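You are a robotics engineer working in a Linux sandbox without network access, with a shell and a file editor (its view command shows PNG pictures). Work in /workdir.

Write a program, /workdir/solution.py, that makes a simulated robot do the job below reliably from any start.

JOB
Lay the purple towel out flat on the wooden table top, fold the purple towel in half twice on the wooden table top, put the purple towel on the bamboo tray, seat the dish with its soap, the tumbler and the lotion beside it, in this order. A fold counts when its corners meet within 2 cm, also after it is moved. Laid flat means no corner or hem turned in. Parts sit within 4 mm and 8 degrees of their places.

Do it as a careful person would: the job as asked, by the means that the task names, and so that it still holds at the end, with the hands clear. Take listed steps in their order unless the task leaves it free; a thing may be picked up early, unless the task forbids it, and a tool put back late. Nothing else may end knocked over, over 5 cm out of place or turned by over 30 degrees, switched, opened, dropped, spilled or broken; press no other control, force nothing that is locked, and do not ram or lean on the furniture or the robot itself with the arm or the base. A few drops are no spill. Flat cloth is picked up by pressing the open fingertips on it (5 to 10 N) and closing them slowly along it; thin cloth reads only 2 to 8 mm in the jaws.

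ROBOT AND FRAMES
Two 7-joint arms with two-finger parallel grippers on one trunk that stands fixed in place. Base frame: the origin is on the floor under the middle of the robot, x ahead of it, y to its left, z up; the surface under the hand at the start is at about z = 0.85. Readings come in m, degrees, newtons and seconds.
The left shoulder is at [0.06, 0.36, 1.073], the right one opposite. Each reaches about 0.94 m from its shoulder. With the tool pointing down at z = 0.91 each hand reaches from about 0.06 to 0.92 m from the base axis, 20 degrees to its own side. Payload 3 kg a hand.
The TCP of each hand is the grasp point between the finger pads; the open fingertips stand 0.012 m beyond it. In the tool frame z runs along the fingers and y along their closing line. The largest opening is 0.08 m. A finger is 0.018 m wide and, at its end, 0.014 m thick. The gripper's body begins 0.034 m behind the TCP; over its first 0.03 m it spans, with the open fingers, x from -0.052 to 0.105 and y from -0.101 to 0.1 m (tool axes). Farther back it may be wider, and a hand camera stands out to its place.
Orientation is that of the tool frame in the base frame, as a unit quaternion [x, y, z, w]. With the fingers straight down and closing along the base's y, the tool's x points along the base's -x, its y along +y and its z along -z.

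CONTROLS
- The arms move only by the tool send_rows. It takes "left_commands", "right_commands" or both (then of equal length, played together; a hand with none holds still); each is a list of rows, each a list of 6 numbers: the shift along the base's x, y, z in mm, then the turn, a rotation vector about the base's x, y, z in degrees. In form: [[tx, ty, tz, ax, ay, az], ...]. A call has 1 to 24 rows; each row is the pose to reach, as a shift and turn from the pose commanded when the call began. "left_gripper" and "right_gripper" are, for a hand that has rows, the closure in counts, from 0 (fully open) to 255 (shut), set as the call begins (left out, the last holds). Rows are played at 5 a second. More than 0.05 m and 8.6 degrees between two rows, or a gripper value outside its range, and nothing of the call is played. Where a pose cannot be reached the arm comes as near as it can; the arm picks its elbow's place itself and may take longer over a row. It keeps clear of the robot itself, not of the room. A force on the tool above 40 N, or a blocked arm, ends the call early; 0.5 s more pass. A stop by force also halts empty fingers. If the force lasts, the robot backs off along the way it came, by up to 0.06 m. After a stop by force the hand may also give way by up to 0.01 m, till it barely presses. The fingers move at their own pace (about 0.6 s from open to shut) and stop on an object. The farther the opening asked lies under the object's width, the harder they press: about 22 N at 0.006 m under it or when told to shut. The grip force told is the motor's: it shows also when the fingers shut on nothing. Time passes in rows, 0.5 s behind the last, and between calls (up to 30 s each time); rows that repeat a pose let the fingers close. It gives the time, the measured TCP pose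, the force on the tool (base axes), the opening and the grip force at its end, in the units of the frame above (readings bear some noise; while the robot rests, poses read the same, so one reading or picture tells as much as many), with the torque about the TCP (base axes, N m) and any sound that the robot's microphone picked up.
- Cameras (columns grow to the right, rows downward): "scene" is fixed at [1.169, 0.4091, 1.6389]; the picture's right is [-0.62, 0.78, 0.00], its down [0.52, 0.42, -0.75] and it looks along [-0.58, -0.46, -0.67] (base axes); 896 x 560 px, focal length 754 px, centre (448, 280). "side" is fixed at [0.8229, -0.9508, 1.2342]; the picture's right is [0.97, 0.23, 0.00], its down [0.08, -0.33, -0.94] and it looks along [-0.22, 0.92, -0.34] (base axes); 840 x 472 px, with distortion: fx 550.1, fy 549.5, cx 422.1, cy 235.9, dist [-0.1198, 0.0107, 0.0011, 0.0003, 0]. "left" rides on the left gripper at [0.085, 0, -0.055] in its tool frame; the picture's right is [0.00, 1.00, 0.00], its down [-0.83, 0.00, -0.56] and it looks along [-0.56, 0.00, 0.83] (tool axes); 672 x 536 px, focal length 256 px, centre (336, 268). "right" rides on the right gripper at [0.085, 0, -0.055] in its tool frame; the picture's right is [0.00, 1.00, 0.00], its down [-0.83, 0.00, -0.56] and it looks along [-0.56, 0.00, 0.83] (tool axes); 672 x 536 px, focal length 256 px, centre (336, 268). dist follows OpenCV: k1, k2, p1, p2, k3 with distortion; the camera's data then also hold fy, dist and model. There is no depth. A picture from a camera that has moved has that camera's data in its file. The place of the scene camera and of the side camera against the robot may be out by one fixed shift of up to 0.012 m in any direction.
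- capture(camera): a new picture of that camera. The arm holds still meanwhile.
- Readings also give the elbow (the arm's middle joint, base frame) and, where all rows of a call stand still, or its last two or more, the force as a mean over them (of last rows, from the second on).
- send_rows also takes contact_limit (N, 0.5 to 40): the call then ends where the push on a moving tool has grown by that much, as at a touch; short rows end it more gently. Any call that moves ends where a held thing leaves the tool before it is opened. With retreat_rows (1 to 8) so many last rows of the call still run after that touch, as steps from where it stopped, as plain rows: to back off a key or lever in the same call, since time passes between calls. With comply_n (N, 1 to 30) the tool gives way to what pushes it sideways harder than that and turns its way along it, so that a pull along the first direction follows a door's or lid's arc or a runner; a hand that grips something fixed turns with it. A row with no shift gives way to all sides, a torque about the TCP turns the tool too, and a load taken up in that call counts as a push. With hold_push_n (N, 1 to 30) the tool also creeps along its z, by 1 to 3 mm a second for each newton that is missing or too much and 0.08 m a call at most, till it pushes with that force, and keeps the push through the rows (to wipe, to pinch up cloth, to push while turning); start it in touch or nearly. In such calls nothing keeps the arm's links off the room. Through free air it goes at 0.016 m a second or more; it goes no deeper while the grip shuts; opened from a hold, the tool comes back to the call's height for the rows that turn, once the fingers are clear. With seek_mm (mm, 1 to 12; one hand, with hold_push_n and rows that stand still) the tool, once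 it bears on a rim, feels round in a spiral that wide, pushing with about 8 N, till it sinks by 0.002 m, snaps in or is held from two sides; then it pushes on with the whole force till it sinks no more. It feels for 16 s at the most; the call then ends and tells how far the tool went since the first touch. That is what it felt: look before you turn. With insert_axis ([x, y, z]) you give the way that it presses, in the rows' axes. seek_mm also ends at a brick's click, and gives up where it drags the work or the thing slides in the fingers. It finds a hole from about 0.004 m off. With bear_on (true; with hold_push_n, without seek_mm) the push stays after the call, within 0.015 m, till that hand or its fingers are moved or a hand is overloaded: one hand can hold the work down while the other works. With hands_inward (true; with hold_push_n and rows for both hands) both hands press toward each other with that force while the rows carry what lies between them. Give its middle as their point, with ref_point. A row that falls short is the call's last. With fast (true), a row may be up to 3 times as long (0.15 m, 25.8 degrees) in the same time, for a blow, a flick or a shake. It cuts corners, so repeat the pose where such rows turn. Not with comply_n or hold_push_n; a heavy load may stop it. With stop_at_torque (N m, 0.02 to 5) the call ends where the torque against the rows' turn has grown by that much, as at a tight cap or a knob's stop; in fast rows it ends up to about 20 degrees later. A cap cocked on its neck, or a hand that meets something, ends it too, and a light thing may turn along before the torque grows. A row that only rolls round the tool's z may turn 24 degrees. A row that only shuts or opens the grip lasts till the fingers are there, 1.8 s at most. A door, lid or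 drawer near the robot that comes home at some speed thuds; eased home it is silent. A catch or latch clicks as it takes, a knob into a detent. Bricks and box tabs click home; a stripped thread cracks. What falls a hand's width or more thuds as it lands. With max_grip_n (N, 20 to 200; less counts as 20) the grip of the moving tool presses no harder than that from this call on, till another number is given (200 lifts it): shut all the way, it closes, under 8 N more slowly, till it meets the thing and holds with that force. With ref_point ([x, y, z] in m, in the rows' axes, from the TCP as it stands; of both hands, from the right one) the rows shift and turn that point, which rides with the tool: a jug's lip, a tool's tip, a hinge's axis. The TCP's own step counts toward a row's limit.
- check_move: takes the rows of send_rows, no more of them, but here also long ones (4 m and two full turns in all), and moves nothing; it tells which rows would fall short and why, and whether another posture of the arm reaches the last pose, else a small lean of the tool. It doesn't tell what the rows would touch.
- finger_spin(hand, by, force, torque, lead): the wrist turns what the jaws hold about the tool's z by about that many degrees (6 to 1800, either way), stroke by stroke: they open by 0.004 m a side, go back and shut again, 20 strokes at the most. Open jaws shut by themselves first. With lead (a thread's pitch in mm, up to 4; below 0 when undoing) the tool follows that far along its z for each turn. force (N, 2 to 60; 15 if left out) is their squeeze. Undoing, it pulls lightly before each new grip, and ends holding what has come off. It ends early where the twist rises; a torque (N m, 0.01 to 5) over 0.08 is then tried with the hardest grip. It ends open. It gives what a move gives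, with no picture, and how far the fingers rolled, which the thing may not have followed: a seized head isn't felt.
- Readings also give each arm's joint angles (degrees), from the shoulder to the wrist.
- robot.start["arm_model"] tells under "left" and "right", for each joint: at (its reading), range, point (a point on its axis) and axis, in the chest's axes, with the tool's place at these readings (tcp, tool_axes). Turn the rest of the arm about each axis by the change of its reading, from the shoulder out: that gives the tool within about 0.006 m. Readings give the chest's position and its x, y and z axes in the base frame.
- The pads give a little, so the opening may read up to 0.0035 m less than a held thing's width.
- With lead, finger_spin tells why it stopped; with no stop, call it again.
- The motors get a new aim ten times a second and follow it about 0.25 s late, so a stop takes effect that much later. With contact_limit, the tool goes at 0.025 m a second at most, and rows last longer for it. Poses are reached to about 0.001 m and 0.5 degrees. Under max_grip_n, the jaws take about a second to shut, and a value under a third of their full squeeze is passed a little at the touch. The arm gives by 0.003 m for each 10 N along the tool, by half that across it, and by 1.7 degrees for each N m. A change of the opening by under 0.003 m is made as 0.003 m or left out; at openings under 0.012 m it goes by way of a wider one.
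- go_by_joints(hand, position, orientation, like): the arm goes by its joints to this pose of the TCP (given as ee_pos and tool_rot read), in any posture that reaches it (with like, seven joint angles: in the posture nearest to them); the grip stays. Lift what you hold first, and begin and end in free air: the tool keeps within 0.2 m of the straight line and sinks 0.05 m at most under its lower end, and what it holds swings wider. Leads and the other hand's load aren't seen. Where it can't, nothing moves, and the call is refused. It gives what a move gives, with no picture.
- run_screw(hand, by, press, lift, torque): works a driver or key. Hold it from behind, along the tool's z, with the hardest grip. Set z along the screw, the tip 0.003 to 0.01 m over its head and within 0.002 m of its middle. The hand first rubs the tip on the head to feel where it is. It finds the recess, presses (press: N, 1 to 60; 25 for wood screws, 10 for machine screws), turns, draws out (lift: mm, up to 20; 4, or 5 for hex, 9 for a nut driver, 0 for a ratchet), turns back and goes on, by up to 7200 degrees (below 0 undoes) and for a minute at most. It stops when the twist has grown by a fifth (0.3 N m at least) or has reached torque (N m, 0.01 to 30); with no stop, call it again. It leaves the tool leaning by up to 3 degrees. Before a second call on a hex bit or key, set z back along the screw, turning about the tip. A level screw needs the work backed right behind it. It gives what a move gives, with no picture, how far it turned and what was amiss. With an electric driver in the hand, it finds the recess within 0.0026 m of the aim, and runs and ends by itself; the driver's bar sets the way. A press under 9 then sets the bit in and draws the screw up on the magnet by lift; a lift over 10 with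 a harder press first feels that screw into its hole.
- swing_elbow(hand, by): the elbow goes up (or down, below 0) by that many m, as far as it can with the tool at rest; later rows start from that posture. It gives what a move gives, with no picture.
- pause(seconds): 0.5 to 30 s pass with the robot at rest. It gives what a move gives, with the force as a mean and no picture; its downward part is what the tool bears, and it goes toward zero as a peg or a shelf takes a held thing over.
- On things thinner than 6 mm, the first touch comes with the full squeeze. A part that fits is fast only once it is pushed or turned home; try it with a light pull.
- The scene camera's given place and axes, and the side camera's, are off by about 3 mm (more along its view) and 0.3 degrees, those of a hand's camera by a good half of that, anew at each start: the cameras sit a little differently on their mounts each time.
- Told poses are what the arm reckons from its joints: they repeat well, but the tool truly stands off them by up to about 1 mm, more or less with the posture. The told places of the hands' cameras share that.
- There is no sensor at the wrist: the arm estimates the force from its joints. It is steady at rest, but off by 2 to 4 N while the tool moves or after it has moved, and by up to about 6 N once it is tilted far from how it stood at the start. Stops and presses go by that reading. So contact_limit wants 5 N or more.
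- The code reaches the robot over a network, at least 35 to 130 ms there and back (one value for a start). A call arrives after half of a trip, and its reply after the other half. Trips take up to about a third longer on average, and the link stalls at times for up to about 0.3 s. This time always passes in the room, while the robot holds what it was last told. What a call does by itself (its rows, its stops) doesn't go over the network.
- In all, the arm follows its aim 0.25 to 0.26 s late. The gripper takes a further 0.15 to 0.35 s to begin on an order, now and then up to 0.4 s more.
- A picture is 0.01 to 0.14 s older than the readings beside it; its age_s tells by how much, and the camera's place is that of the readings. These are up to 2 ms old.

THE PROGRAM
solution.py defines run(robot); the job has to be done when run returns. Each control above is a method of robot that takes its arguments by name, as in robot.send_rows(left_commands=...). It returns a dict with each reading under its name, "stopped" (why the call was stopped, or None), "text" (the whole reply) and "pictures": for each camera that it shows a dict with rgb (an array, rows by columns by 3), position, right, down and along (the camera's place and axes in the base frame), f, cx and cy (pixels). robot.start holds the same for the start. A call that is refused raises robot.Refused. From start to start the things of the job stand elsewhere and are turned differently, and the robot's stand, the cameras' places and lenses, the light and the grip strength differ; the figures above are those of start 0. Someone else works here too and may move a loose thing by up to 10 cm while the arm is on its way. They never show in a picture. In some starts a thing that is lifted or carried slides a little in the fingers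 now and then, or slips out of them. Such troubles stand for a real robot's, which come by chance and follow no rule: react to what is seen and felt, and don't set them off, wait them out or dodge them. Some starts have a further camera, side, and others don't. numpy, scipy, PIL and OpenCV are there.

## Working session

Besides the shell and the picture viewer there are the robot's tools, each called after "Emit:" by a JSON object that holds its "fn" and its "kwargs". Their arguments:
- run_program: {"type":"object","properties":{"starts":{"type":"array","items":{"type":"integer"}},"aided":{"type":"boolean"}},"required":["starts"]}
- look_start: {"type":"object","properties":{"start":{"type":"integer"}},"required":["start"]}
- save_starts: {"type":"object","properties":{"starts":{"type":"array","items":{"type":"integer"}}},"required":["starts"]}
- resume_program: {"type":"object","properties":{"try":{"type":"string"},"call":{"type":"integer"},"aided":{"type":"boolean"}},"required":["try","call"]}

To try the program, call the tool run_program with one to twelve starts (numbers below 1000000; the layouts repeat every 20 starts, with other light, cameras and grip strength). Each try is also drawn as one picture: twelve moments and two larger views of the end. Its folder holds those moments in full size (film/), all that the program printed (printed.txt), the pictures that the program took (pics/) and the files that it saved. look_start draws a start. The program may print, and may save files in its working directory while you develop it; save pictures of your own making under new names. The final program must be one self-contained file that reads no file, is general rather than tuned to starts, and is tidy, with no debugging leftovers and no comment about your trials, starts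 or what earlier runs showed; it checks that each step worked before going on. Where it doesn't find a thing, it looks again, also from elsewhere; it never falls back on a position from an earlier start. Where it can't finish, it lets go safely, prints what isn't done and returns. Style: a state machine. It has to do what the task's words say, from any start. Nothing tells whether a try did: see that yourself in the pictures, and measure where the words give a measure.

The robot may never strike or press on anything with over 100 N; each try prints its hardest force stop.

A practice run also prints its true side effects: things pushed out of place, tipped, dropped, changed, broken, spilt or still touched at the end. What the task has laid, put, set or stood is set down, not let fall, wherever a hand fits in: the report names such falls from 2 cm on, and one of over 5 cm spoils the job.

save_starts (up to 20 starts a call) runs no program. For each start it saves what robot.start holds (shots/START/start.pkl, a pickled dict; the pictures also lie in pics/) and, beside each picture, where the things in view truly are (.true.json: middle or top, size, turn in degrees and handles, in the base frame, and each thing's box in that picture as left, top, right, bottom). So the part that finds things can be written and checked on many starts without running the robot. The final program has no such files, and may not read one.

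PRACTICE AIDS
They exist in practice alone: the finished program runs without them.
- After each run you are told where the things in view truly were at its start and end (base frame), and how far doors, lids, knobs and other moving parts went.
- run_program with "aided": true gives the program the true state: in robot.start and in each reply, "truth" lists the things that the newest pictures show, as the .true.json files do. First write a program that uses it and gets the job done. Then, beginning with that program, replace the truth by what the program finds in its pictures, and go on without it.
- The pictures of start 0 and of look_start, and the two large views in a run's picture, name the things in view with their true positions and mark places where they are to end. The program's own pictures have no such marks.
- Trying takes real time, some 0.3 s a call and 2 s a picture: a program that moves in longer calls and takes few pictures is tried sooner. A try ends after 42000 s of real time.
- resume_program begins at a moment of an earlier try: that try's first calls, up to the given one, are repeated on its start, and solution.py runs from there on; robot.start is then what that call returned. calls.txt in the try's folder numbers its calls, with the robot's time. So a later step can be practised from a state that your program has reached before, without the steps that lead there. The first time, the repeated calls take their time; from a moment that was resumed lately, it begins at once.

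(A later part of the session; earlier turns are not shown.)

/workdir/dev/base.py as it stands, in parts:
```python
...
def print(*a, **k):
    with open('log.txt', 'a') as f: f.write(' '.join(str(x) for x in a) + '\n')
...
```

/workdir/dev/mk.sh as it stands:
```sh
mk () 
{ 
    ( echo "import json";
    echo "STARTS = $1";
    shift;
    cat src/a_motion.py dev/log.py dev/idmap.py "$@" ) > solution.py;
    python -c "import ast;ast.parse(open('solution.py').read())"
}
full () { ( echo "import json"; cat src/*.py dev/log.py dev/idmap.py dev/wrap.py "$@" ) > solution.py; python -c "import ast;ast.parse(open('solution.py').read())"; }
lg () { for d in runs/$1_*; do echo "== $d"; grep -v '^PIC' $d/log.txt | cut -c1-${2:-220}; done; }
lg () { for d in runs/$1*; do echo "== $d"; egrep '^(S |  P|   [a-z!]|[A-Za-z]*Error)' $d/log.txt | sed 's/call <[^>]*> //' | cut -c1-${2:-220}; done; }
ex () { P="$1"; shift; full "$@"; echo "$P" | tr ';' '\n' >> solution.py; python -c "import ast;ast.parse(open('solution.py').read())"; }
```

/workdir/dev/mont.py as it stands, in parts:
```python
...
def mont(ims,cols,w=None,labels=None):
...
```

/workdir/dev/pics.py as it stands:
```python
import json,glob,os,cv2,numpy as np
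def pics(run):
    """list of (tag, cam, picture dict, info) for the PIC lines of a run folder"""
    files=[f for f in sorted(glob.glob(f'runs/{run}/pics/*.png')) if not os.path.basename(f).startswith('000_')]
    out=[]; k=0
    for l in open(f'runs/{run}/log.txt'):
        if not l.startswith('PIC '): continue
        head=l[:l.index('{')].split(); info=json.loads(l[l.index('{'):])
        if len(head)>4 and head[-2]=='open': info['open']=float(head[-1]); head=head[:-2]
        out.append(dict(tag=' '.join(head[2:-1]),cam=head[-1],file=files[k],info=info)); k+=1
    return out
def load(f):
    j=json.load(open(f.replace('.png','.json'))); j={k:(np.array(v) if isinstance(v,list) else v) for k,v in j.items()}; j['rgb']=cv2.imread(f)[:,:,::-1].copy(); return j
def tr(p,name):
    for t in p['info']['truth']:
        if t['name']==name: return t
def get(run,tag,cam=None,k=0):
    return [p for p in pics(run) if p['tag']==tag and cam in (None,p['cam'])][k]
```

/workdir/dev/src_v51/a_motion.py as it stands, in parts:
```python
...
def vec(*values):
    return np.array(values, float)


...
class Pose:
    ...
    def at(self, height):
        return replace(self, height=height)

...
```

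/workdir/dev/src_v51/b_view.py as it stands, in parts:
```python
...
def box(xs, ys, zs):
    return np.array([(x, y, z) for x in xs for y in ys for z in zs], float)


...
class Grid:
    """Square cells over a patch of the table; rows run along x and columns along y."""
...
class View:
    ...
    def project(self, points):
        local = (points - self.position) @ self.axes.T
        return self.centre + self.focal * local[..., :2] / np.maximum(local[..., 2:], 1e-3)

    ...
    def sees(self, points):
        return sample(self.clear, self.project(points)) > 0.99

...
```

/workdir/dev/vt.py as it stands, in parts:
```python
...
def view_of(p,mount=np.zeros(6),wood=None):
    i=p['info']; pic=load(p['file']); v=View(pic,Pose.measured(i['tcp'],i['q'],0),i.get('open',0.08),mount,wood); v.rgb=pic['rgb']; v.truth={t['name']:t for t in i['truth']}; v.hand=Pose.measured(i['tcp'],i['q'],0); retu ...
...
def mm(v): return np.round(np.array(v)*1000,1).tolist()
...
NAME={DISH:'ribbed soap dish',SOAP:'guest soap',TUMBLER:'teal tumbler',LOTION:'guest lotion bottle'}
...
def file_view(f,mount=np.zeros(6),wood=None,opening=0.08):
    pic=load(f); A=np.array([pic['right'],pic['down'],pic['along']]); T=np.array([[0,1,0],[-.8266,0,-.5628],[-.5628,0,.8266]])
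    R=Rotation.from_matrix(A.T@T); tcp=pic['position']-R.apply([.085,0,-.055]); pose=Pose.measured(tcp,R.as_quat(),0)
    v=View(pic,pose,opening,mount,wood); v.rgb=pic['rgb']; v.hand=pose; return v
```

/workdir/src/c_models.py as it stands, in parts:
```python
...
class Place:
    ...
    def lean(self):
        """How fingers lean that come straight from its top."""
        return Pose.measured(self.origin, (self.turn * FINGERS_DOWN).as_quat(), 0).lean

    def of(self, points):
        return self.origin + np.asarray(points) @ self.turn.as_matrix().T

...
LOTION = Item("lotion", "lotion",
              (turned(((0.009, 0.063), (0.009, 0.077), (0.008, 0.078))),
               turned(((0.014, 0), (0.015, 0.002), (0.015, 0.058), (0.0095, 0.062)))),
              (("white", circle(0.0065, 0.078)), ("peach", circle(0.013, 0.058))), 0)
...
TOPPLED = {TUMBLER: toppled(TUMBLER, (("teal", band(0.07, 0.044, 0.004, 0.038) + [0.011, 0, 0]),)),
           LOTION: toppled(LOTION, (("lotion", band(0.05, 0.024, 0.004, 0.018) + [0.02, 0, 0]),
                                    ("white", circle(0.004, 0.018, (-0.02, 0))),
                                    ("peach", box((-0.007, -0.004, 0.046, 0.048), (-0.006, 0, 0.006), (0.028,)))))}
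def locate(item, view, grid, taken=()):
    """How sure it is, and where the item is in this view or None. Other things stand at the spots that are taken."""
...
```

View /tmp/lean.png

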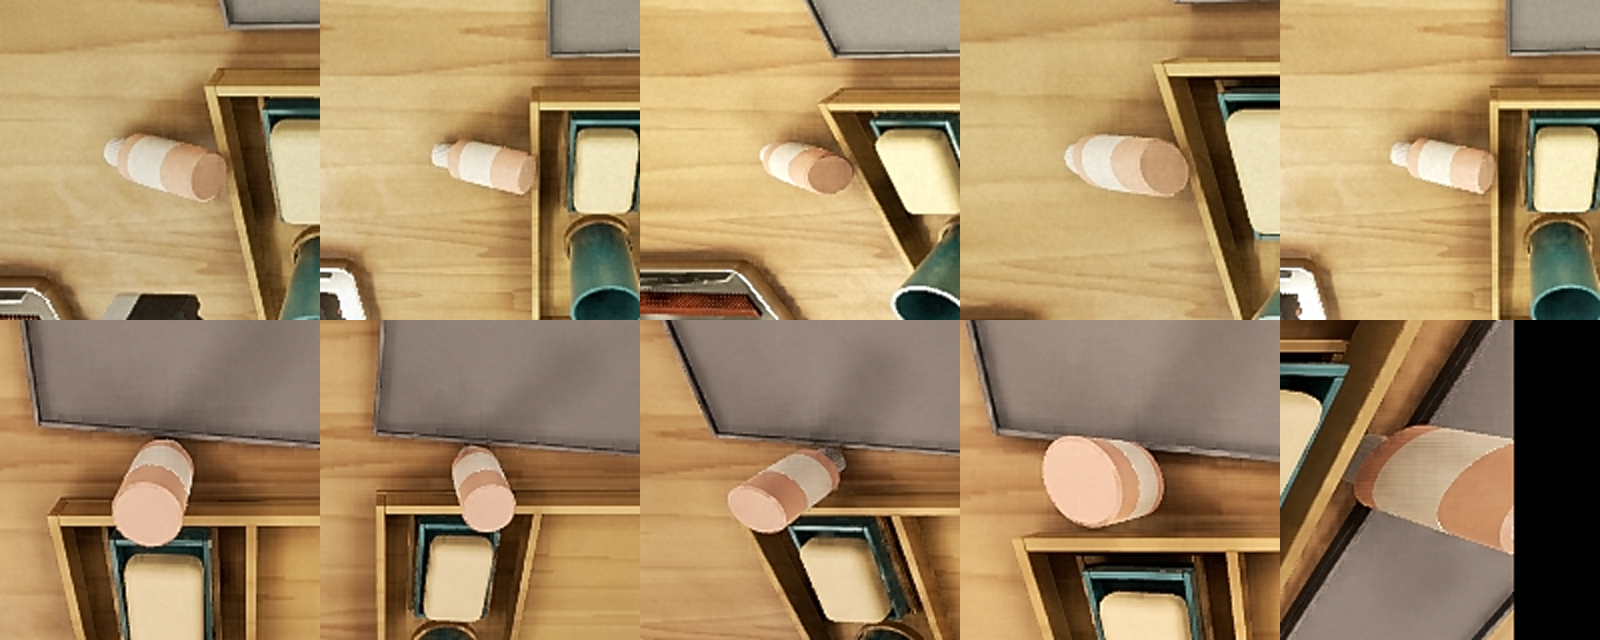

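```bash
cd /workdir && ls -t dev | head -60; ls runs/054_start297 runs/055_start297; cat runs/054_start297/printed.txt | head -30; ls runs | sed 's/_start.*//' | uniq -c | tr '\n' ' '
```

```text
t_lean0.py
t12.py
t_lot.py
vt.py
t11.py
t10.py
solution_v51.py
src_v51
t_cs2.py
t_cs.py
t_plan3.py
t_tilt.py
t_low.py
t_sc.py
t_rim2.py
t_rim.py
t_spot2.py
t_spot.py
t9.py
solution_v47.py
src_v47
t_top.py
t_top2.py
edit.py
t8.py
solution_v42.py
src_v42
src_v41
src_v36
src_v33
src_v26
wrap.py
f2b.py
f2.py
stages.py
t_plan.py
t_held.py
t_dish.py
t_seat.py
t7.py
t_lvl.py
t6.py
pinchstat.py
t5.py
t4.py
t_f2.py
t3.py
t2.py
t_lie.py
t_hem.py
t1.py
k1.py
brief.py
t_loc.py
t_col.py
t_wood.py
t_ref.py
f_job_ridge.py.txt
pics.py
sheet.py
runs/054_start297:
calls.txt
film
film.png
pics
printed.txt
solution.py

runs/055_start297:
calls.txt
film
film.png
log.txt
pics
printed.txt
solution.py
put_item: stopped in row 17 (right hand): the held thing left the tool; the commanded pose is now the measured one
stand_up: the toppled lotion is no longer there
find_item: the lotion is not to be seen
find_item: the lotion is not to be seen
find_item: the lotion is not to be seen
find_item: the lotion is not to be seen
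find_item: the lotion is not to be seen
find_item: the lotion is not to be seen
find_item: the lotion is not to be seen
find_item: the lotion is not to be seen
find_item: it found no way there; nothing moved
find_item: the lotion is not to be seen
Not done: seat the lotion
      1 002       1 003       4 004      12 006       8 007      12 008      12 009       8 010      12 011      12 012       1 013       1 014       1 015       1 016       1 017       1 018       3 019       1 020      12 021       1 022      12 023       1 024       5 025      12 026       4 027       1 028      12 029       1 030       1 031       1 032      12 033       1 034       1 035      12 036       1 037       1 038       1 039       1 040      12 041      12 042       1 043       1 044       1 045       1 046       1 047       5 048      12 049       7 050      12 051       1 052       1 053      12 054       1 055       4 056 
```

```bash
cd /workdir && grep -H "slipped" runs/*/printed.txt | grep -v "^runs/04[89]\|^runs/050\|^runs/056" | cut -c1-140 | head -50
```

```text
(no output)
```

```bash
cd /workdir && grep -H "left the tool\|slipped" runs/*/printed.txt | grep -v "^runs/04[89]\|^runs/050\|^runs/056" | cut -c1-150 | head -50; cat dev/brief.py; cat dev/t12.py; sed -n 1,60p dev/wrap.py; cat dev/log.py
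```

```text
runs/004_start2/printed.txt:lift t=23.3 stopped in row 4 (right hand): the held thing left the tool; the commanded pose is now the measured one l p[0.
runs/012_start0/printed.txt:<run_path>.StepFailed: stopped in row 7 (right hand): the held thing left the tool; the commanded pose is now the measured
runs/012_start14/printed.txt:<run_path>.StepFailed: stopped in row 1 (right hand): the held thing left the tool; the commanded pose is now the measure
runs/012_start16/printed.txt:<run_path>.StepFailed: stopped in row 3 (right hand): the held thing left the tool; the commanded pose is now the measure
runs/012_start18/printed.txt:<run_path>.StepFailed: stopped in row 1 (left hand): the held thing left the tool; the commanded pose is now the measured
runs/012_start3/printed.txt:<run_path>.StepFailed: stopped in row 1 (left hand): the held thing left the tool; the commanded pose is now the measured 
runs/012_start7/printed.txt:<run_path>.StepFailed: stopped in row 1 (left hand): the held thing left the tool; the commanded pose is now the measured 
runs/042_start212/printed.txt:put_item: stopped in row 6 (right hand): the held thing left the tool; the commanded pose is now the measured one
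runs/051_start261/printed.txt:put_item: stopped in row 4 (right hand): the held thing left the tool; the commanded pose is now the measured one
runs/051_start266/printed.txt:put_item: stopped in row 4 (right hand): the held thing left the tool; the commanded pose is now the measured one
runs/054_start297/printed.txt:put_item: stopped in row 17 (right hand): the held thing left the tool; the commanded pose is now the measured one
"""python dev/brief.py RUN  -> failures and fold offsets per start"""
import sys,glob,re
for d in sorted(glob.glob(f'runs/{sys.argv[1]}*')):
    L=[l.rstrip() for l in open(d+'/log.txt') if not l.startswith('PIC')]
    print('==',d.split('/')[-1]); last=None;n=0
    for l in L:
        m=re.match(r'S (fold_once|fold_twice|check_bay) (\w+) (t\S+) c0 (\[.*?\]) rel (\[\[.*\]\]) d01.* max (\d+) xy (\d+) top (\d+) open (\S+)',l); o=None
        if m and m[2]=='ok':
            r=eval(m[5]); xy=lambda a,b=(0,0,0):(a[0]-b[0],a[1]-b[1])
            o=f'  {m[1]} c1-c0 {xy(r[0])} c2-c3 {xy(r[1],r[2])}'+('' if m[1]=='fold_once' else f' c0-c3 {xy((0,0),r[2])} c1-c2 {xy(r[0],r[1])} xy {m[7]} 3d {m[6]} top {m[8]} open {m[9]}')
        elif l.startswith('  P') or 'Error' in l or l.startswith('   !!') and 'as much as was asked' not in l: o=re.sub(r't\d+ ','',l)[:170]
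        if o and o==last: n+=1; continue
        if o:
            if n: print(f'     (x{n+1})')
            print(o); last=o; n=0

def run(robot):
    job = Job(robot)
    job.edge = .525; job.tray = Place.upright((.8153, -.3187), 0, 0)
    job.mount[RIGHT] = vec(-0.0004, -0.00055, -0.00267, 0.00101, 0.00184, -0.00072)
    for it in GOODS[:3]: job.places[it] = job.seat_of(it)
    job.todo = STEPS[7:]
    try: job.run(job.find_item)
    except Exception: log(traceback.format_exc())


# ---------------------------------------------------------------- dev wrapper
import traceback, time as _time
def print(*a): log('  P', *a)
Place.tilt = property(lambda self: math.degrees(math.acos(min(1.0, self.turn.apply([0, 0, 1])[2]))))
_N = [0]; _TAG = ['start']
_look = Job.look
def _pic(self, hand):
    self.arms.come_to_rest(); r = self.robot.capture(camera=hand); _N[0] += 1
    a = self.arms.reply
    log('PIC', _N[0], _TAG[0], hand, 'open', '%.4f' % self.arms.opening(hand), json.dumps(dict(tcp=list(map(float, a[hand + '_ee_pos'])), q=list(map(float, a[hand + '_tool_rot'])), mount=list(map(float, self.mount[hand])), truth=r.get('truth', []))))
    self.last_truth = r
    for t in r.get('truth', []): self.seen[t['name']] = t
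    v = View(r['pictures'][hand], self.arms.pose[hand], self.arms.opening(hand), self.mount[hand], self.wood[hand]); self.wood[hand] = v.wood
    return v
Job.look = _pic
Job.seen = {}
def towel_line(job):
    t = job.seen.get('purple towel')
    if not t or 'own_corners' not in t: return ''
    c = np.array(t['own_corners']); d = lambda i, j: np.linalg.norm(c[i] - c[j])
    return 'c0 %s rel %s d01 %.0f d32 %.0f max %.0f' % (mm(c[0] - [job.edge or 0, 0, TABLE_Z]), [mm(c[k] - c[0]) for k in (1, 2, 3)], 1000 * d(0, 1), 1000 * d(3, 2), 1000 * max(d(i, j) for i in range(4) for j in range(4))) + ' xy %.0f' % (1000 * max(np.linalg.norm((c[i] - c[j])[:2]) for i in range(4) for j in range(4))) + ' top %.0f open %.2f' % (1000 * t['top_z'] - 850, t['lies_open']) + (' sides %s' % mm(job.towel.sides) if job.towel else '')
def goods_line(job):
    out = []
    for it, n in ((DISH, 'ribbed soap dish'), (SOAP, 'guest soap'), (TUMBLER, 'teal tumbler'), (LOTION, 'guest lotion bottle')):
        t, tr = job.seen.get(n), job.seen.get('bamboo guest tray')
        if t and tr: out.append('%s %s y%.0f' % (it.name, m1(np.array(t['centre']) - [*tr['centre'][:2], TABLE_Z]), t['yaw']))
    return ' | '.join(out)
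def _state(name):
    f = getattr(Job, name)
    def g(self):
        _TAG[0] = name; t0 = self.arms.reply['time']; ok = False
        try:
            r = f(self); ok = True
            return r
        finally:
            log('S', name, 'ok' if ok else 'FAIL', 't%.0f-%.0f' % (t0, self.arms.reply['time']), goods_line(self) if name in GOODS_STATES else towel_line(self), 'J', *[np.round(self.arms.reply[h + '_joint angles']).astype(int).tolist() for h in BOTH])
    g.__name__ = name
    setattr(Job, name, g)
GOODS_STATES = ('find_item', 'stand_up', 'take_item', 'put_item', 'check_seat', 'review', 'rub_dish_in')
for _n in ('survey', 'bring_towel', 'spread_towel', 'fold_once', 'turn_strip', 'fold_twice', 'draw_packet', 'carry_towel', 'size_up', 'check_flat', 'smooth_towel', 'turn_over', 'check_bay', 'centre_packet') + GOODS_STATES: _state(_n)
_pinch = Job.pinch
def _lp(self, grips, jaws, force, *a, **k):
    r = _pinch(self, grips, jaws, force, *a, **k); log('   pinch', jaws, [m1(self.arms.opening(h)) for h in grips]); return r
Job.pinch = _lp
def _after(name, f):
    g = getattr(Job, name)
    def h(self, *a, **k):
        try: return g(self, *a, **k)
        finally: log('   ' + name, f(self))
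    setattr(Job, name, h)
_ops = lambda j: [m1(j.arms.opening(h)) for h in BOTH]
_after('pinch_top_layer', _ops)
_after('scoop', lambda j: '%s hem %s %s J %s' % (_ops(j), [mm(list(j.overhang(n).values())) for n in (1, 2)], towel_line(j), [np.round(j.arms.reply[h + '_joint angles']).astype(int).tolist() for h in BOTH]))
_after('draw_to', lambda j: mm(list(j.overhang(2).values())))
_after('take', lambda j: '%s F %s' % (m1(j.arms.opening(RIGHT)), j.arms.reply['right_grasp_force']))
_pg = plan_grasp
def plan_grasp(*a):
    g = _pg(*a); log('   grasp', g.item.name, 'h', g.above_foot, 'p', g.pitch, '%.0f>%.0f' % (g.pick_yaw, g.seat_yaw), 'gap', g.gap); return g


def log(*a):
    with open('log.txt', 'a') as f: f.write(' '.join(str(x) for x in a) + '\n')
def mm(v): return np.round(np.array(v) * 1000).astype(int).tolist()
def m1(v): return np.round(np.array(v) * 1000, 1).tolist()
def truth(r, name):
    for t in r.get('truth', []):
        if t['name'] == name: return t
_send = Arms.send
def _logged(self, rows, jaws=None, **o):
    ok = _send(self, rows, jaws, **o)
    if not ok: log('   !!', 't%.0f' % self.reply['time'], (self.reply['stopped'] or '')[:90], [l[:200] for l in self.reply['text'].split('\n') if 'out of reach' in l])
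    return ok
Arms.send = _logged
```

```bash
cd /workdir && cp dev/src_v51/c_models.py src/c_models.py && diff -r src dev/src_v51; source dev/mk.sh; full dev/t9.py; echo built
```

```text
diff -r src/f_job.py dev/src_v51/f_job.py
628,633d627
<     def lookouts(self):
<         """The poses from which the goods are looked for; the last one sees behind the seated tumbler."""
<         spots = ((0.13, -0.06, 0.22), (0.09, -0.16, 0.28), (0.09, 0.14, 0.28), (0.22, 0.0, 0.26))
<         return [*(Pose(vec(self.edge + x, self.tray.xy[1] + beside), height) for x, beside, height in spots),
<                 Pose(self.seat_of(LOTION).xy + [-0.02, 0.05], 0.18, 90)]
< 
643,644c637,638
<         for pose in self.lookouts():
<             self.go_over(pose, 0.13, jaws=FULL_OPENING)
---
>         for x, beside, height in ((0.13, -0.06, 0.22), (0.09, -0.16, 0.28), (0.09, 0.14, 0.28), (0.22, 0.0, 0.26)):
>             self.go_over(Pose(vec(self.edge + x, y + beside), height), 0.13, jaws=FULL_OPENING)
built
```

Emit:
{"fn": "run_program", "kwargs": {"starts": [2,4,10], "aided": true}}

```text
start 2: the program ran to its end; ended at 302 s after 205 calls; force stops 0; side effects: none; picture: runs/057_start2/film.png
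truly, at the start (base frame, m): purple towel middle [0.507, 0.228, 0.862], its own corners [[0.495, 0.086, 0.853], [0.501, 0.082, 0.871], [0.569, 0.357, 0.877], [0.498, 0.378, 0.853]], 31% lying open; wooden table top top [0.785, -0.3, 0.85], turned -90.0 degrees; bamboo tray top [0.665, -0.316, 0.856], turned -90.0 degrees; ribbed soap dish middle [0.46, -0.247, 0.864], turned 1.0 degrees; guest soap middle [0.462, -0.351, 0.867], turned -54.0 degrees; teal tumbler middle [0.447, -0.441, 0.894], turned 179.0 degrees; guest lotion bottle middle [0.465, -0.499, 0.894], turned -89.0 degrees; guest goods tray middle [0.462, -0.359, 0.854], turned -89.0 degrees; worn brush head middle [0.898, 0.0, 1.043], turned -90.0 degrees; bamboo guest tray middle [0.665, -0.37, 0.863], turned -90.0 degrees; toothbrush button middle [0.885, 0.0, 0.95], slid to -0.0 (shut 0.0, open 0.003); foundation brush middle [0.81, 0.157, 0.857], turned 87.0 degrees; electric toothbrush middle [0.9, 0.0, 0.925], turned -90.0 degrees; powder brush middle [0.85, 0.157, 0.86], turned 94.0 degrees; new brush head middle [0.862, -0.05, 0.892], turned 90.0 degrees; pink tablet middle [0.73, 0.314, 0.857], turned 90.0 degrees
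truly, at the end (base frame, m): purple towel middle [0.507, 0.228, 0.862], its own corners [[0.495, 0.086, 0.853], [0.501, 0.082, 0.871], [0.569, 0.357, 0.877], [0.498, 0.378, 0.853]], 31% lying open; wooden table top top [0.785, -0.3, 0.85], turned -90.0 degrees; bamboo tray top [0.665, -0.316, 0.856], turned -90.0 degrees; ribbed soap dish middle [0.597, -0.477, 0.865], turned 90.0 degrees; guest soap middle [0.598, -0.478, 0.877], turned -89.0 degrees; teal tumbler middle [0.685, -0.477, 0.895], turned 179.0 degrees; guest lotion bottle middle [0.754, -0.477, 0.895], turned -14.0 degrees; bamboo guest tray middle [0.665, -0.37, 0.863], turned -90.0 degrees; guest goods tray middle [0.462, -0.359, 0.854], turned -89.0 degrees; nail lamp start button middle [0.967, -0.551, 0.958], slid to -0.0 (shut 0.0, open 0.003); orange tablet middle [0.709, 0.335, 0.857], turned 90.0 degrees; pink tablet middle [0.73, 0.314, 0.857], turned 90.0 degrees; white tablet middle [0.73, 0.356, 0.857], turned 90.0 degrees; tablet dish middle [0.73, 0.335, 0.857], turned 90.0 degrees; water jug middle [0.717, 0.5, 0.915], turned -180.0 degrees; yellow tablet middle [0.751, 0.335, 0.857], turned 90.0 degrees
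truly, parts that move: toothbrush button slides from 0 (shut) to 3 (open) mm: -0 at the start, -0 to -0 on the way, -0 at the end; nail lamp start button slides from 0 (shut) to 3 (open) mm: -0 at the start, -0 to -0 on the way, -0 at the end; tweezers leg turns from 6 (shut) to 0 (open) degrees: -0 at the start, -0 to -0 on the way, -0 at the end; battery tester button slides from 0 (shut) to 3 (open) mm: -0 at the start, -0 to -0 on the way, -0 at the end; uv sanitizer lid turns from 0 (shut) to 105 (open) degrees: -0 at the start, -0 to -0 on the way, -0 at the end

start 4: the program ran to its end; ended at 463 s after 356 calls; force stops 0; side effects: none; picture: runs/057_start4/film.png
truly, at the start (base frame, m): purple towel middle [0.613, 0.349, 0.862], its own corners [[0.589, 0.208, 0.853], [0.595, 0.204, 0.871], [0.686, 0.472, 0.877], [0.616, 0.499, 0.853]], 31% lying open; wooden table top top [0.885, -0.15, 0.85], turned -90.0 degrees; bamboo tray top [0.765, -0.166, 0.856], turned -90.0 degrees; ribbed soap dish middle [0.556, -0.118, 0.864], turned -3.0 degrees; guest soap middle [0.551, -0.222, 0.867], turned -58.0 degrees; teal tumbler middle [0.547, -0.304, 0.894], turned -93.0 degrees; guest lotion bottle middle [0.543, -0.37, 0.894], turned -93.0 degrees; guest goods tray middle [0.55, -0.23, 0.854], turned -93.0 degrees; bamboo guest tray middle [0.765, -0.22, 0.863], turned -90.0 degrees; orange tablet middle [0.809, 0.485, 0.857], turned 90.0 degrees; pink tablet middle [0.83, 0.464, 0.857], turned 90.0 degrees; tablet dish middle [0.83, 0.485, 0.857], turned 90.0 degrees
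truly, at the end (base frame, m): purple towel middle [0.613, 0.349, 0.862], its own corners [[0.589, 0.208, 0.853], [0.595, 0.204, 0.871], [0.686, 0.472, 0.877], [0.616, 0.499, 0.853]], 31% lying open; wooden table top top [0.885, -0.15, 0.85], turned -90.0 degrees; bamboo tray top [0.765, -0.166, 0.856], turned -90.0 degrees; ribbed soap dish middle [0.697, -0.328, 0.865], turned -90.0 degrees; guest soap middle [0.697, -0.328, 0.877], turned -90.0 degrees; teal tumbler middle [0.784, -0.329, 0.895], turned -95.0 degrees; guest lotion bottle middle [0.781, -0.324, 0.9], turned -54.0 degrees; tweezers leg middle [0.827, -0.613, 0.858], turned to -0.0 degrees (shut 6.0, open 0.0); tweezers middle [0.833, -0.615, 0.858], turned -88.0 degrees; pocket comb middle [0.866, -0.635, 0.856], turned -92.0 degrees; steel tool tray middle [0.87, -0.655, 0.858], turned -90.0 degrees; jade face roller middle [0.905, -0.652, 0.863], turned -89.0 degrees; uv sanitizer start button middle [1.028, -0.705, 0.888], slid to -0.0 (shut 0.0, open 0.003); uv sanitizer lid middle [1.099, -0.63, 0.922], turned to -0.0 degrees (shut 0.0, open 105.0); nail lamp start button middle [1.067, -0.401, 0.958], slid to -0.0 (shut 0.0, open 0.003); uv sanitizer middle [1.1, -0.63, 0.882], turned -90.0 degrees
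truly, parts that move: nail lamp start button slides from 0 (shut) to 3 (open) mm: -0 at the start, -0 to -0 on the way, -0 at the end; tweezers leg turns from 6 (shut) to 0 (open) degrees: -0 at the start, -0 to -0 on the way, -0 at the end; battery tester button slides from 0 (shut) to 3 (open) mm: -0 at the start, -0 to -0 on the way, -0 at the end; uv sanitizer lid turns from 0 (shut) to 105 (open) degrees: -0 at the start, -0 to -0 on the way, -0 at the end; uv sanitizer start button slides from 0 (shut) to 3 (open) mm: -0 at the start, -0 to -0 on the way, -0 at the end

start 10: the program ran to its end; ended at 367 s after 279 calls; force stops 0; side effects: none; picture: runs/057_start10/film.png
truly, at the start (base frame, m): purple towel middle [0.566, 0.369, 0.862], its own corners [[0.611, 0.233, 0.853], [0.618, 0.232, 0.871], [0.573, 0.512, 0.878], [0.499, 0.503, 0.853]], 31% lying open; wooden table top top [0.835, -0.2, 0.85], turned -90.0 degrees; bamboo tray top [0.715, -0.216, 0.856], turned -90.0 degrees; ribbed soap dish middle [0.512, -0.153, 0.864], turned -3.0 degrees; guest soap middle [0.506, -0.257, 0.867], turned -58.0 degrees; teal tumbler middle [0.501, -0.339, 0.894], turned -93.0 degrees; guest lotion bottle middle [0.497, -0.405, 0.894], turned -93.0 degrees; guest goods tray middle [0.505, -0.265, 0.854], turned -93.0 degrees; pink tablet middle [0.78, 0.414, 0.857], turned 90.0 degrees; orange tablet middle [0.759, 0.435, 0.857], turned 90.0 degrees; tablet dish middle [0.78, 0.435, 0.857], turned 90.0 degrees; foundation brush middle [0.86, 0.257, 0.857], turned 87.0 degrees; yellow tablet middle [0.801, 0.435, 0.857], turned 90.0 degrees; white tablet middle [0.78, 0.456, 0.857], turned 90.0 degrees; worn brush head middle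 [0.948, 0.1, 1.043], turned -90.0 degrees; bamboo guest tray middle [0.715, -0.27, 0.863], turned -90.0 degrees
truly, at the end (base frame, m): purple towel middle [0.566, 0.369, 0.862], its own corners [[0.611, 0.233, 0.853], [0.618, 0.232, 0.871], [0.573, 0.512, 0.878], [0.499, 0.503, 0.853]], 31% lying open; wooden table top top [0.835, -0.2, 0.85], turned -90.0 degrees; bamboo tray top [0.715, -0.216, 0.856], turned -90.0 degrees; ribbed soap dish middle [0.647, -0.378, 0.865], turned -90.0 degrees; guest soap middle [0.647, -0.377, 0.877], turned -90.0 degrees; teal tumbler middle [0.734, -0.377, 0.895], turned -92.0 degrees; guest lotion bottle middle [0.922, -0.318, 0.865], turned -122.0 degrees; tweezers leg middle [0.777, -0.663, 0.858], turned to -0.0 degrees (shut 6.0, open 0.0); tweezers middle [0.783, -0.665, 0.858], turned -88.0 degrees; pocket comb middle [0.816, -0.685, 0.856], turned -92.0 degrees; steel tool tray middle [0.82, -0.705, 0.858], turned -90.0 degrees; jade face roller middle [0.855, -0.702, 0.863], turned -89.0 degrees; uv sanitizer start button middle [0.978, -0.755, 0.888], slid to -0.0 (shut 0.0, open 0.003); nail lamp start button middle [1.017, -0.451, 0.958], slid to -0.0 (shut 0.0, open 0.003); uv sanitizer lid middle [1.05, -0.68, 0.922], turned to -0.0 degrees (shut 0.0, open 105.0); gold ring middle [0.792, -0.875, 0.857], turned 90.0 degrees
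truly, parts that move: nail lamp start button slides from 0 (shut) to 3 (open) mm: -0 at the start, -0 to -0 on the way, -0 at the end; tweezers leg turns from 6 (shut) to 0 (open) degrees: -0 at the start, -0 to -0 on the way, -0 at the end; battery tester button slides from 0 (shut) to 3 (open) mm: -0 at the start, -0 to -0 on the way, -0 at the end; uv sanitizer start button slides from 0 (shut) to 3 (open) mm: -0 at the start, -0 to -0 on the way, -0 at the end; uv sanitizer lid turns from 0 (shut) to 105 (open) degrees: -0 at the start, -0 to -0 on the way, -0 at the end
```

```bash
cd /workdir && cp dev/solution_v51.py solution.py; for s in 2 4 10; do echo == $s; grep -v '^PIC' runs/057_start$s/log.txt | sed 's/dish.*lotion \[/lotion [/; s/ J \[.*//' | tail -n +20 | uniq | cut -c1-150 | head -24; done
```

```text
== 2
   lower [0.3, 0.2, 0.5] True
S put_item ok t62-72 lotion [-200.0, -129.0, 44.0] y-89
S check_seat ok t72-75 lotion [-200.0, -129.0, 44.0] y-89
S find_item ok t75-78 lotion [-200.0, -129.0, 44.0] y-89
   grasp tumbler h 0.064 p 0 60>60 gap 0.015
   take 55.4 F 21.1
S take_item ok t78-87 lotion [-200.0, -129.0, 44.0] y-89
   held tumbler met 0.53 off [0.1, 0.0, -1.2] tilt 0.0
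   !! t94 stopped in row 4 (right hand): the force on the tool changed by as much as was asked; the  []
   lower [0.5, 0.2, 0.8] True
S put_item ok t87-97 lotion [-200.0, -129.0, 44.0] y-89
S check_seat ok t97-100 lotion [-200.0, -129.0, 44.0] y-89
S find_item ok t100-103 lotion [-200.0, -129.0, 44.0] y-89
   grasp lotion h 0.049 p 10 150>150 gap 0.015
   take 29.6 F 21.4
S take_item ok t103-115 lotion [-200.0, -129.0, 44.0] y-89
   dropped from 109
S put_item FAIL t115-124 lotion [-200.0, -129.0, 44.0] y-89
  P put_item: the lotion slipped out
S find_item ok t126-132 lotion [-72.0, -127.0, 78.0] y-88
   grasp lotion h 0.049 p 10 90>150 gap 0.015
   take 50.7 F 2.1
S take_item FAIL t132-137 lotion [-62.0, -134.0, 77.0] y-80
  P take_item: the lotion is no longer there
== 4
   lower [0.1, -0.5, 0.1] True
S put_item ok t59-69 lotion [-222.0, -150.0, 44.0] y-93
S check_seat ok t69-71 lotion [-222.0, -150.0, 44.0] y-93
S find_item ok t71-74 lotion [-222.0, -150.0, 44.0] y-93
   grasp tumbler h 0.064 p 0 60>60 gap 0.015
   take 55.1 F 26.0
S take_item ok t74-82 lotion [-222.0, -150.0, 44.0] y-93
   held tumbler met 0.63 off [-0.4, 0.5, -1.0] tilt 0.3
   !! t89 stopped in row 4 (right hand): the force on the tool changed by as much as was asked; the  []
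   lower [0.0, 0.3, 0.4] True
S put_item ok t82-91 lotion [-222.0, -150.0, 44.0] y-93
S check_seat ok t91-94 lotion [-222.0, -150.0, 44.0] y-93
S find_item ok t94-97 lotion [-222.0, -150.0, 44.0] y-93
   grasp lotion h 0.049 p 0 30>30 gap 0.015
   take 29.4 F 25.9
S take_item ok t97-105 lotion [-222.0, -150.0, 44.0] y-93
   dropped from 108
S put_item FAIL t105-114 lotion [-222.0, -150.0, 44.0] y-93
  P put_item: the lotion slipped out
S find_item FAIL t116-145 lotion [16.0, -104.0, 50.0] y-54
  P find_item: the lotion is not to be seen
S find_item FAIL t147-171 lotion [16.0, -104.0, 50.0] y-54
  P find_item: the lotion is not to be seen
S find_item FAIL t173-201 lotion [16.0, -104.0, 50.0] y-54
== 10
   lower [0.6, 0.8, 0.6] True
S put_item ok t61-71 lotion [-218.0, -136.0, 44.0] y-93
S check_seat ok t71-73 lotion [-218.0, -136.0, 44.0] y-93
S find_item ok t73-76 lotion [-218.0, -136.0, 44.0] y-93
   grasp tumbler h 0.064 p 0 60>60 gap 0.015
   take 55.1 F 27.0
S take_item ok t76-85 lotion [-218.0, -136.0, 44.0] y-93
   held tumbler met 0.64 off [0.4, -0.0, -1.1] tilt 0.0
   !! t91 stopped in row 4 (right hand): the force on the tool changed by as much as was asked; the  []
   lower [0.6, -0.1, 0.6] True
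S put_item ok t85-94 lotion [-218.0, -136.0, 44.0] y-93
S check_seat ok t94-96 lotion [-218.0, -136.0, 44.0] y-93
S find_item ok t96-100 lotion [-218.0, -136.0, 44.0] y-93
   grasp lotion h 0.049 p 10 150>150 gap 0.015
   take 30.0 F 27.5
S take_item ok t100-112 lotion [-218.0, -136.0, 44.0] y-93
   dropped from 109
S put_item FAIL t112-122 lotion [-218.0, -136.0, 44.0] y-93
  P put_item: the lotion slipped out
S find_item FAIL t126-153 lotion [207.0, -49.0, 15.0] y-122
  P find_item: the lotion is not to be seen
S find_item ok t155-179 lotion [207.0, -49.0, 15.0] y-122
   grasp toppled lotion h 0.018 p 0 -85>-50 gap 0.015
   take 50.0 F 0.0
```

```bash
cd /workdir && grep -v '^PIC' runs/057_start10/log.txt | sed 's/dish.*lotion \[/lotion [/' | tail -n +42 | uniq | cut -c1-220 | head -34; cat > dev/t_lean1.py <<'E'
import sys; sys.path.insert(0,'/workdir/dev')
from vt import *
run=sys.argv[1]
P=pics(run); v0=view_of(P[0]); seen=set(); ims=[]; lab=[]
for p in P:
    t=tr(p,NAME[LOTION])
    if p['tag'] not in('find_item','stand_up','take_item') or not t or t['tilt']<10: continue
    key=(tuple(np.round(p['info']['tcp'],2)))
    if key in seen: continue
    seen.add(key); v=view_of(p,np.array(p['info']['mount']),wood=v0.wood); c=vec(*t['centre'][:2])
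    if not v.sees(np.array([t['centre']]))[0]: continue
    s,pl=locate(TOPPLED[LOTION],v,Grid(c-.1,c+.1,.003))
    print(p['file'][-13:-10],p['tag'],'tilt',t['tilt'],t['centre'],'h %.2f d %.2f'%(v.hand.height,np.linalg.norm(v.hand.xy-c)),np.round(v.hand.lean),'%.2f'%s,pl and (mm(pl.of([.011,0,.015])-t['centre']),round(pl.yaw)))
    q=v.project(np.array([t['centre']]))[0].astype(int); im=np.pad(v.rgb,((80,80),(80,80),(0,0)))[q[1]:q[1]+160,q[0]:q[0]+160]
    ims.append(im[:,:,::-1]); lab.append(p['file'][-13:-10])
cv2.imwrite('/tmp/lean.png',mont(ims[:10],5,280,lab))
E
python dev/t_lean1.py 057_start10
```

```text
   grasp toppled lotion h 0.018 p 0 -85>-50 gap 0.015
   take 50.0 F 0.0
S stand_up FAIL t179-184 lotion [207.0, -49.0, 15.0] y-122 J [4, -21, 2, 126, 1, 75, 6] [-7, 62, -36, 50, 38, 81, 49]
  P stand_up: the toppled lotion is no longer there
S find_item ok t187-210 lotion [207.0, -49.0, 15.0] y-122 J [4, -21, 2, 126, 1, 75, 6] [5, 46, -37, 71, 28, 71, -33]
   grasp toppled lotion h 0.018 p -10 98>130 gap 0.015
   take 50.0 F 0.1
S stand_up FAIL t210-215 lotion [207.0, -49.0, 15.0] y-122 J [4, -21, 2, 126, 1, 75, 6] [-9, 55, -22, 60, 18, 70, -128]
  P stand_up: the toppled lotion is no longer there
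S find_item ok t218-241 lotion [207.0, -49.0, 15.0] y-122 J [4, -21, 2, 126, 1, 75, 6] [0, 44, -28, 72, 21, 69, -30]
   grasp toppled lotion h 0.018 p -10 98>130 gap 0.015
   take 50.0 F 0.1
S stand_up FAIL t241-246 lotion [207.0, -49.0, 15.0] y-122 J [4, -21, 2, 126, 1, 75, 6] [-15, 53, -12, 61, 9, 68, -124]
  P stand_up: the toppled lotion is no longer there
S find_item ok t249-273 lotion [207.0, -49.0, 15.0] y-122 J [4, -21, 2, 126, 1, 75, 6] [-8, 47, -18, 64, 14, 72, -18]
   grasp toppled lotion h 0.018 p 0 -94>-50 gap 0.015
   take 50.0 F 0.0
S stand_up FAIL t273-278 lotion [207.0, -49.0, 15.0] y-122 J [4, -21, 2, 126, 1, 75, 6] [5, 53, -36, 71, 21, 61, 66]
  P stand_up: the toppled lotion is no longer there
S find_item ok t281-302 lotion [207.0, -49.0, 15.0] y-122 J [4, -21, 2, 126, 1, 75, 6] [-2, 44, -26, 70, 19, 70, -30]
   grasp toppled lotion h 0.018 p 0 -87>-50 gap 0.015
   take 50.0 F 0.1
S stand_up FAIL t302-307 lotion [207.0, -49.0, 15.0] y-122 J [4, -21, 2, 126, 1, 75, 6] [0, 57, -37, 63, 31, 69, 53]
  P stand_up: the toppled lotion is no longer there
S find_item ok t310-334 lotion [207.0, -49.0, 15.0] y-122 J [4, -21, 3, 126, 1, 75, 6] [0, 51, -33, 62, 26, 74, -21]
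   grasp toppled lotion h 0.018 p 0 -96>-50 gap 0.015
   take 50.0 F 0.1
S stand_up FAIL t334-339 lotion [207.0, -49.0, 15.0] y-122 J [4, -21, 3, 126, 1, 75, 6] [3, 66, -46, 50, 34, 72, 68]
  P stand_up: the toppled lotion is no longer there
S find_item ok t341-365 lotion [207.0, -49.0, 15.0] y-122 J [4, -21, 3, 126, 1, 75, 6] [5, 47, -39, 71, 29, 71, -36]
  P Not done: seat the lotion
117 find_item tilt 90 [0.922, -0.318, 0.865] h 0.22 d 0.37 [-0.  0.] 0.47 ([4.7, -6.5, 7.4], 162)
120 find_item tilt 90 [0.922, -0.318, 0.865] h 0.28 d 0.42 [-0.  0.] 0.38 ([4.0, -5.4, 7.1], 166)
123 find_item tilt 90 [0.922, -0.318, 0.865] h 0.28 d 0.45 [ 0. -0.] 0.40 ([-1.2, -1.4, 8.4], 151)
127 find_item tilt 90 [0.922, -0.318, 0.865] h 0.26 d 0.28 [-0. -0.] 0.64 ([4.4, -4.9, 7.1], 155)
130 find_item tilt 90 [0.922, -0.318, 0.865] h 0.18 d 0.14 [-0.  0.] 0.75 ([-1.8, -1.2, 3.9], 150)
134 find_item tilt 90 [0.922, -0.318, 0.865] h 0.13 d 0.33 [-0. -0.] 0.30 None
137 find_item tilt 90 [0.922, -0.318, 0.865] h 0.13 d 0.34 [ 5. -2.] 0.30 None
149 find_item tilt 90 [0.922, -0.318, 0.865] h 0.28 d 0.45 [0. 0.] 0.30 None
153 find_item tilt 90 [0.922, -0.318, 0.865] h 0.26 d 0.28 [-0. -0.] 0.67 ([6.6, -5.2, 7.2], 156)
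197 find_item tilt 90 [0.922, -0.318, 0.865] h 0.28 d 0.42 [-0. -0.] 0.43 ([3.2, -7.8, 6.9], 156)
220 find_item tilt 90 [0.922, -0.318, 0.865] h 0.22 d 0.37 [ 0. -0.] 0.59 ([-0.0, -4.6, 7.3], 166)
239 find_item tilt 90 [0.922, -0.318, 0.865] h 0.13 d 0.32 [0. 0.] 0.30 None
```

```bash
cd /workdir && cat > dev/t_lot2.py <<'E'
import sys; sys.path.insert(0,'/workdir/dev')
from vt import *
import os
from multiprocessing import Pool
SH=TOPPLED[LOTION]
BODY=box(np.linspace(-.008,.048,15),(-.008,0,.008),(.026,))
def feats(v,pl):
    P=pl.of(BODY); w=v.at('warmth',P)
    return 'peach %.2f  rim %.2f warm %.2f..%.2f'%(v.at('peach',P).mean(),v.at('peach',pl.of(SH.marks[0][1])).mean(),np.percentile(w,15),np.percentile(w,85))
def one(run):
    P=pics(run); v0=view_of(P[0]); out=[]; seen=set(); last=None
    for p in P:
        t=tr(p,NAME[LOTION]); last=t or last
        if p['tag'] not in('find_item','stand_up') or not last or last['tilt']<60: continue
        key=(tuple(np.round(p['info']['tcp'],2)),tuple(last['centre']))
        if key in seen: continue
        seen.add(key); v=view_of(p,np.array(p['info']['mount']),wood=v0.wood); c=vec(*last['centre'][:2])
        close=abs(v.hand.height-.13)<.005
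        g=Grid(v.hand.xy-.09,v.hand.xy+.09,.002) if close else Grid(vec(.4,-.8),vec(1.02,.15),.003)
        s,pl=locate(SH,v,g)
        if pl:
            d=1000*np.linalg.norm(pl.of([.011,0,.015])-last['centre'])
            out.append('%s %s %s %s s %.2f off %3.0f %s'%('TRUE ' if d<30 else 'FALSE','close' if close else 'far  ',run,p['file'][-13:-10],s,d,feats(v,pl)))
    return out
runs=[d for d in sorted(os.listdir('runs')) if d[:3] in('048','049','050','056','057')]
L=sum(Pool(8).map(one,runs),[])
D='runs/054_start297/pics/%03d_right.png'; v0=file_view(D%3)
for k in (248,251,254,257,260):
    v=file_view(D%k,vec(-0.0004,-0.00055,-0.00267,0.00101,0.00184,-0.00072),v0.wood); s,pl=locate(SH,v,Grid(vec(.485,-.67),vec(.945,.04),.003),[vec(.747,-.428),vec(.834,-.428)])
    if pl: L.append('FALSE ?     297 %d s %.2f %s %s'%(k,s,mm(pl.xy),feats(v,pl)))
for l in sorted(L):
    if not l.startswith('TRUE  far') or float(l.split('peach')[1][:6])<.2: print(l)
print(sum(l.startswith('TRUE  far') for l in L))
E
OMP_NUM_THREADS=1 python dev/t_lot2.py
```

```text
FALSE ?     297 248 s 0.41 [910.1, -658.1] peach 0.25  rim 0.14 warm -0.47..0.32
FALSE ?     297 257 s 0.33 [941.2, -661.9] peach 0.00  rim 0.00 warm -0.44..-0.36
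FALSE close 049_start10 130 s 0.35 off 445 peach 0.21  rim 0.24 warm -0.59..-0.33
FALSE close 049_start10 287 s 0.45 off 435 peach 0.15  rim 0.16 warm -0.63..-0.40
FALSE close 056_start6 221 s 0.35 off 335 peach 0.01  rim 0.16 warm -0.65..-0.34
FALSE close 057_start10 134 s 0.31 off 403 peach 0.00  rim 0.00 warm -0.67..-0.62
FALSE close 057_start10 239 s 0.46 off 369 peach 0.13  rim 0.17 warm -0.63..-0.45
FALSE far   048_start0 040 s 0.32 off 372 peach 0.00  rim 0.00 warm -0.47..-0.36
FALSE far   048_start0 060 s 0.39 off 661 peach 0.15  rim 0.08 warm -0.49..0.41
FALSE far   048_start0 063 s 0.48 off 659 peach 0.23  rim 0.23 warm -0.57..-0.04
FALSE far   048_start0 070 s 0.32 off 688 peach 0.00  rim 0.00 warm -0.46..-0.35
FALSE far   048_start2 065 s 0.43 off 650 peach 0.41  rim 0.15 warm -0.49..0.28
FALSE far   049_start10 116 s 0.30 off 524 peach 0.00  rim 0.00 warm -0.60..-0.57
FALSE far   049_start10 119 s 0.46 off 383 peach 0.25  rim 0.15 warm -0.67..-0.04
FALSE far   049_start10 126 s 0.40 off 513 peach 0.00  rim 0.00 warm -0.61..0.00
FALSE far   049_start10 228 s 0.34 off 523 peach 0.00  rim 0.00 warm -0.60..-0.56
FALSE far   049_start10 266 s 0.36 off 375 peach 0.16  rim 0.13 warm -0.66..-0.12
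FALSE far   049_start2 147 s 0.46 off 698 peach 0.00  rim 0.00 warm -0.50..-0.38
FALSE far   049_start6 149 s 0.32 off 602 peach 0.00  rim 0.00 warm -0.48..-0.44
FALSE far   049_start6 167 s 0.32 off 538 peach 0.11  rim 0.09 warm -0.42..-0.35
FALSE far   049_start6 170 s 0.38 off 563 peach 0.27  rim 0.29 warm -0.43..-0.32
FALSE far   049_start6 244 s 0.41 off 651 peach 0.34  rim 0.35 warm -0.55..0.38
FALSE far   049_start6 247 s 0.41 off 650 peach 0.32  rim 0.22 warm -0.61..0.01
FALSE far   056_start2 119 s 0.40 off 395 peach 0.37  rim 0.46 warm -0.38..-0.21
FALSE far   056_start2 122 s 0.36 off 644 peach 0.01  rim 0.00 warm -0.42..-0.37
FALSE far   056_start2 126 s 0.38 off 390 peach 0.33  rim 0.45 warm -0.36..-0.29
FALSE far   056_start2 206 s 0.33 off 431 peach 0.00  rim 0.08 warm -0.47..-0.37
FALSE far   056_start2 313 s 0.31 off 441 peach 0.00  rim 0.14 warm -0.44..-0.38
FALSE far   056_start6 115 s 0.35 off 336 peach 0.42  rim 0.26 warm -0.50..0.38
FALSE far   056_start6 119 s 0.38 off 335 peach 0.24  rim 0.19 warm -0.61..0.04
FALSE far   056_start6 122 s 0.31 off 681 peach 0.11  rim 0.00 warm -0.45..-0.35
FALSE far   056_start6 126 s 0.40 off 463 peach 0.00  rim 0.00 warm -0.54..0.00
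FALSE far   057_start10 120 s 0.46 off 317 peach 0.20  rim 0.15 warm -0.67..-0.03
FALSE far   057_start10 163 s 0.33 off 326 peach 0.00  rim 0.00 warm -0.59..-0.22
FALSE far   057_start10 197 s 0.46 off 317 peach 0.27  rim 0.17 warm -0.67..-0.10
FALSE far   057_start2 146 s 0.37 off 198 peach 0.58  rim 0.65 warm -0.39..-0.23
TRUE  close 048_start0 044 s 0.54 off   7 peach 0.32  rim 0.52 warm -0.47..-0.22
TRUE  close 048_start0 074 s 0.55 off   3 peach 0.50  rim 0.52 warm -0.44..-0.12
TRUE  close 048_start0 100 s 0.69 off   2 peach 0.52  rim 0.59 warm -0.44..-0.07
TRUE  close 048_start2 045 s 0.72 off   3 peach 0.53  rim 0.42 warm -0.47..-0.25
TRUE  close 048_start2 079 s 0.78 off   4 peach 0.44  rim 0.61 warm -0.47..-0.22
TRUE  close 049_start2 129 s 0.54 off   5 peach 0.29  rim 0.49 warm -0.49..-0.31
TRUE  close 049_start2 161 s 0.79 off   5 peach 0.45  rim 0.61 warm -0.47..-0.22
TRUE  close 049_start6 152 s 0.82 off   2 peach 0.37  rim 0.44 warm -0.51..-0.31
TRUE  close 049_start6 181 s 0.81 off   5 peach 0.39  rim 0.56 warm -0.50..-0.21
TRUE  close 049_start6 229 s 0.80 off   4 peach 0.44  rim 0.61 warm -0.49..-0.17
TRUE  close 049_start6 257 s 0.81 off   4 peach 0.42  rim 0.60 warm -0.49..-0.21
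TRUE  close 057_start2 163 s 0.75 off   4 peach 0.43  rim 0.58 warm -0.48..-0.28
TRUE  close 057_start2 196 s 0.82 off   5 peach 0.45  rim 0.60 warm -0.47..-0.21
TRUE  far   057_start10 117 s 0.48 off  11 peach 0.06  rim 0.19 warm -0.53..-0.37
TRUE  far   057_start10 123 s 0.47 off   8 peach 0.02  rim 0.24 warm -0.53..-0.39
TRUE  far   057_start10 127 s 0.66 off  10 peach 0.10  rim 0.26 warm -0.53..-0.36
TRUE  far   057_start10 149 s 0.38 off   8 peach 0.09  rim 0.39 warm -0.53..-0.35
TRUE  far   057_start10 153 s 0.63 off  11 peach 0.09  rim 0.21 warm -0.53..-0.37
TRUE  far   057_start10 220 s 0.58 off  11 peach 0.09  rim 0.20 warm -0.53..-0.36
53
```

```bash
cd /workdir && sed -e 's/SH=TOPPLED\[LOTION\]/SH=TOPPLED[TUMBLER]/; s/NAME\[LOTION\]/NAME[TUMBLER]/; s/\[.011,0,.015\]/[.011,0,.028]/; /^D=/,/L.append/d' -e "s/if not l.startswith('TRUE  far').*: print(l)/if 'close' in l: print(l[:48])/" dev/t_lot2.py > dev/t_lot3.py && OMP_NUM_THREADS=1 python dev/t_lot3.py
```

```text
FALSE close 048_start5 055 s 0.52 off 311 peach 
FALSE close 048_start5 084 s 0.41 off 287 peach 
FALSE close 048_start5 203 s 0.41 off 288 peach 
FALSE close 048_start5 206 s 0.37 off 286 peach 
FALSE close 048_start5 228 s 0.40 off 288 peach 
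FALSE close 048_start5 231 s 0.51 off 311 peach 
TRUE  close 049_start11 105 s 0.75 off  13 peach
TRUE  close 049_start11 135 s 0.56 off   9 peach
TRUE  close 049_start3 106 s 0.56 off   1 peach 
TRUE  close 049_start3 229 s 0.54 off   1 peach 
TRUE  close 049_start7 106 s 0.60 off   7 peach 
TRUE  close 049_start7 135 s 0.38 off   7 peach 
TRUE  close 049_start7 139 s 0.45 off   3 peach 
TRUE  close 050_start11 114 s 0.42 off  11 peach
TRUE  close 050_start11 146 s 0.49 off   6 peach
33
```

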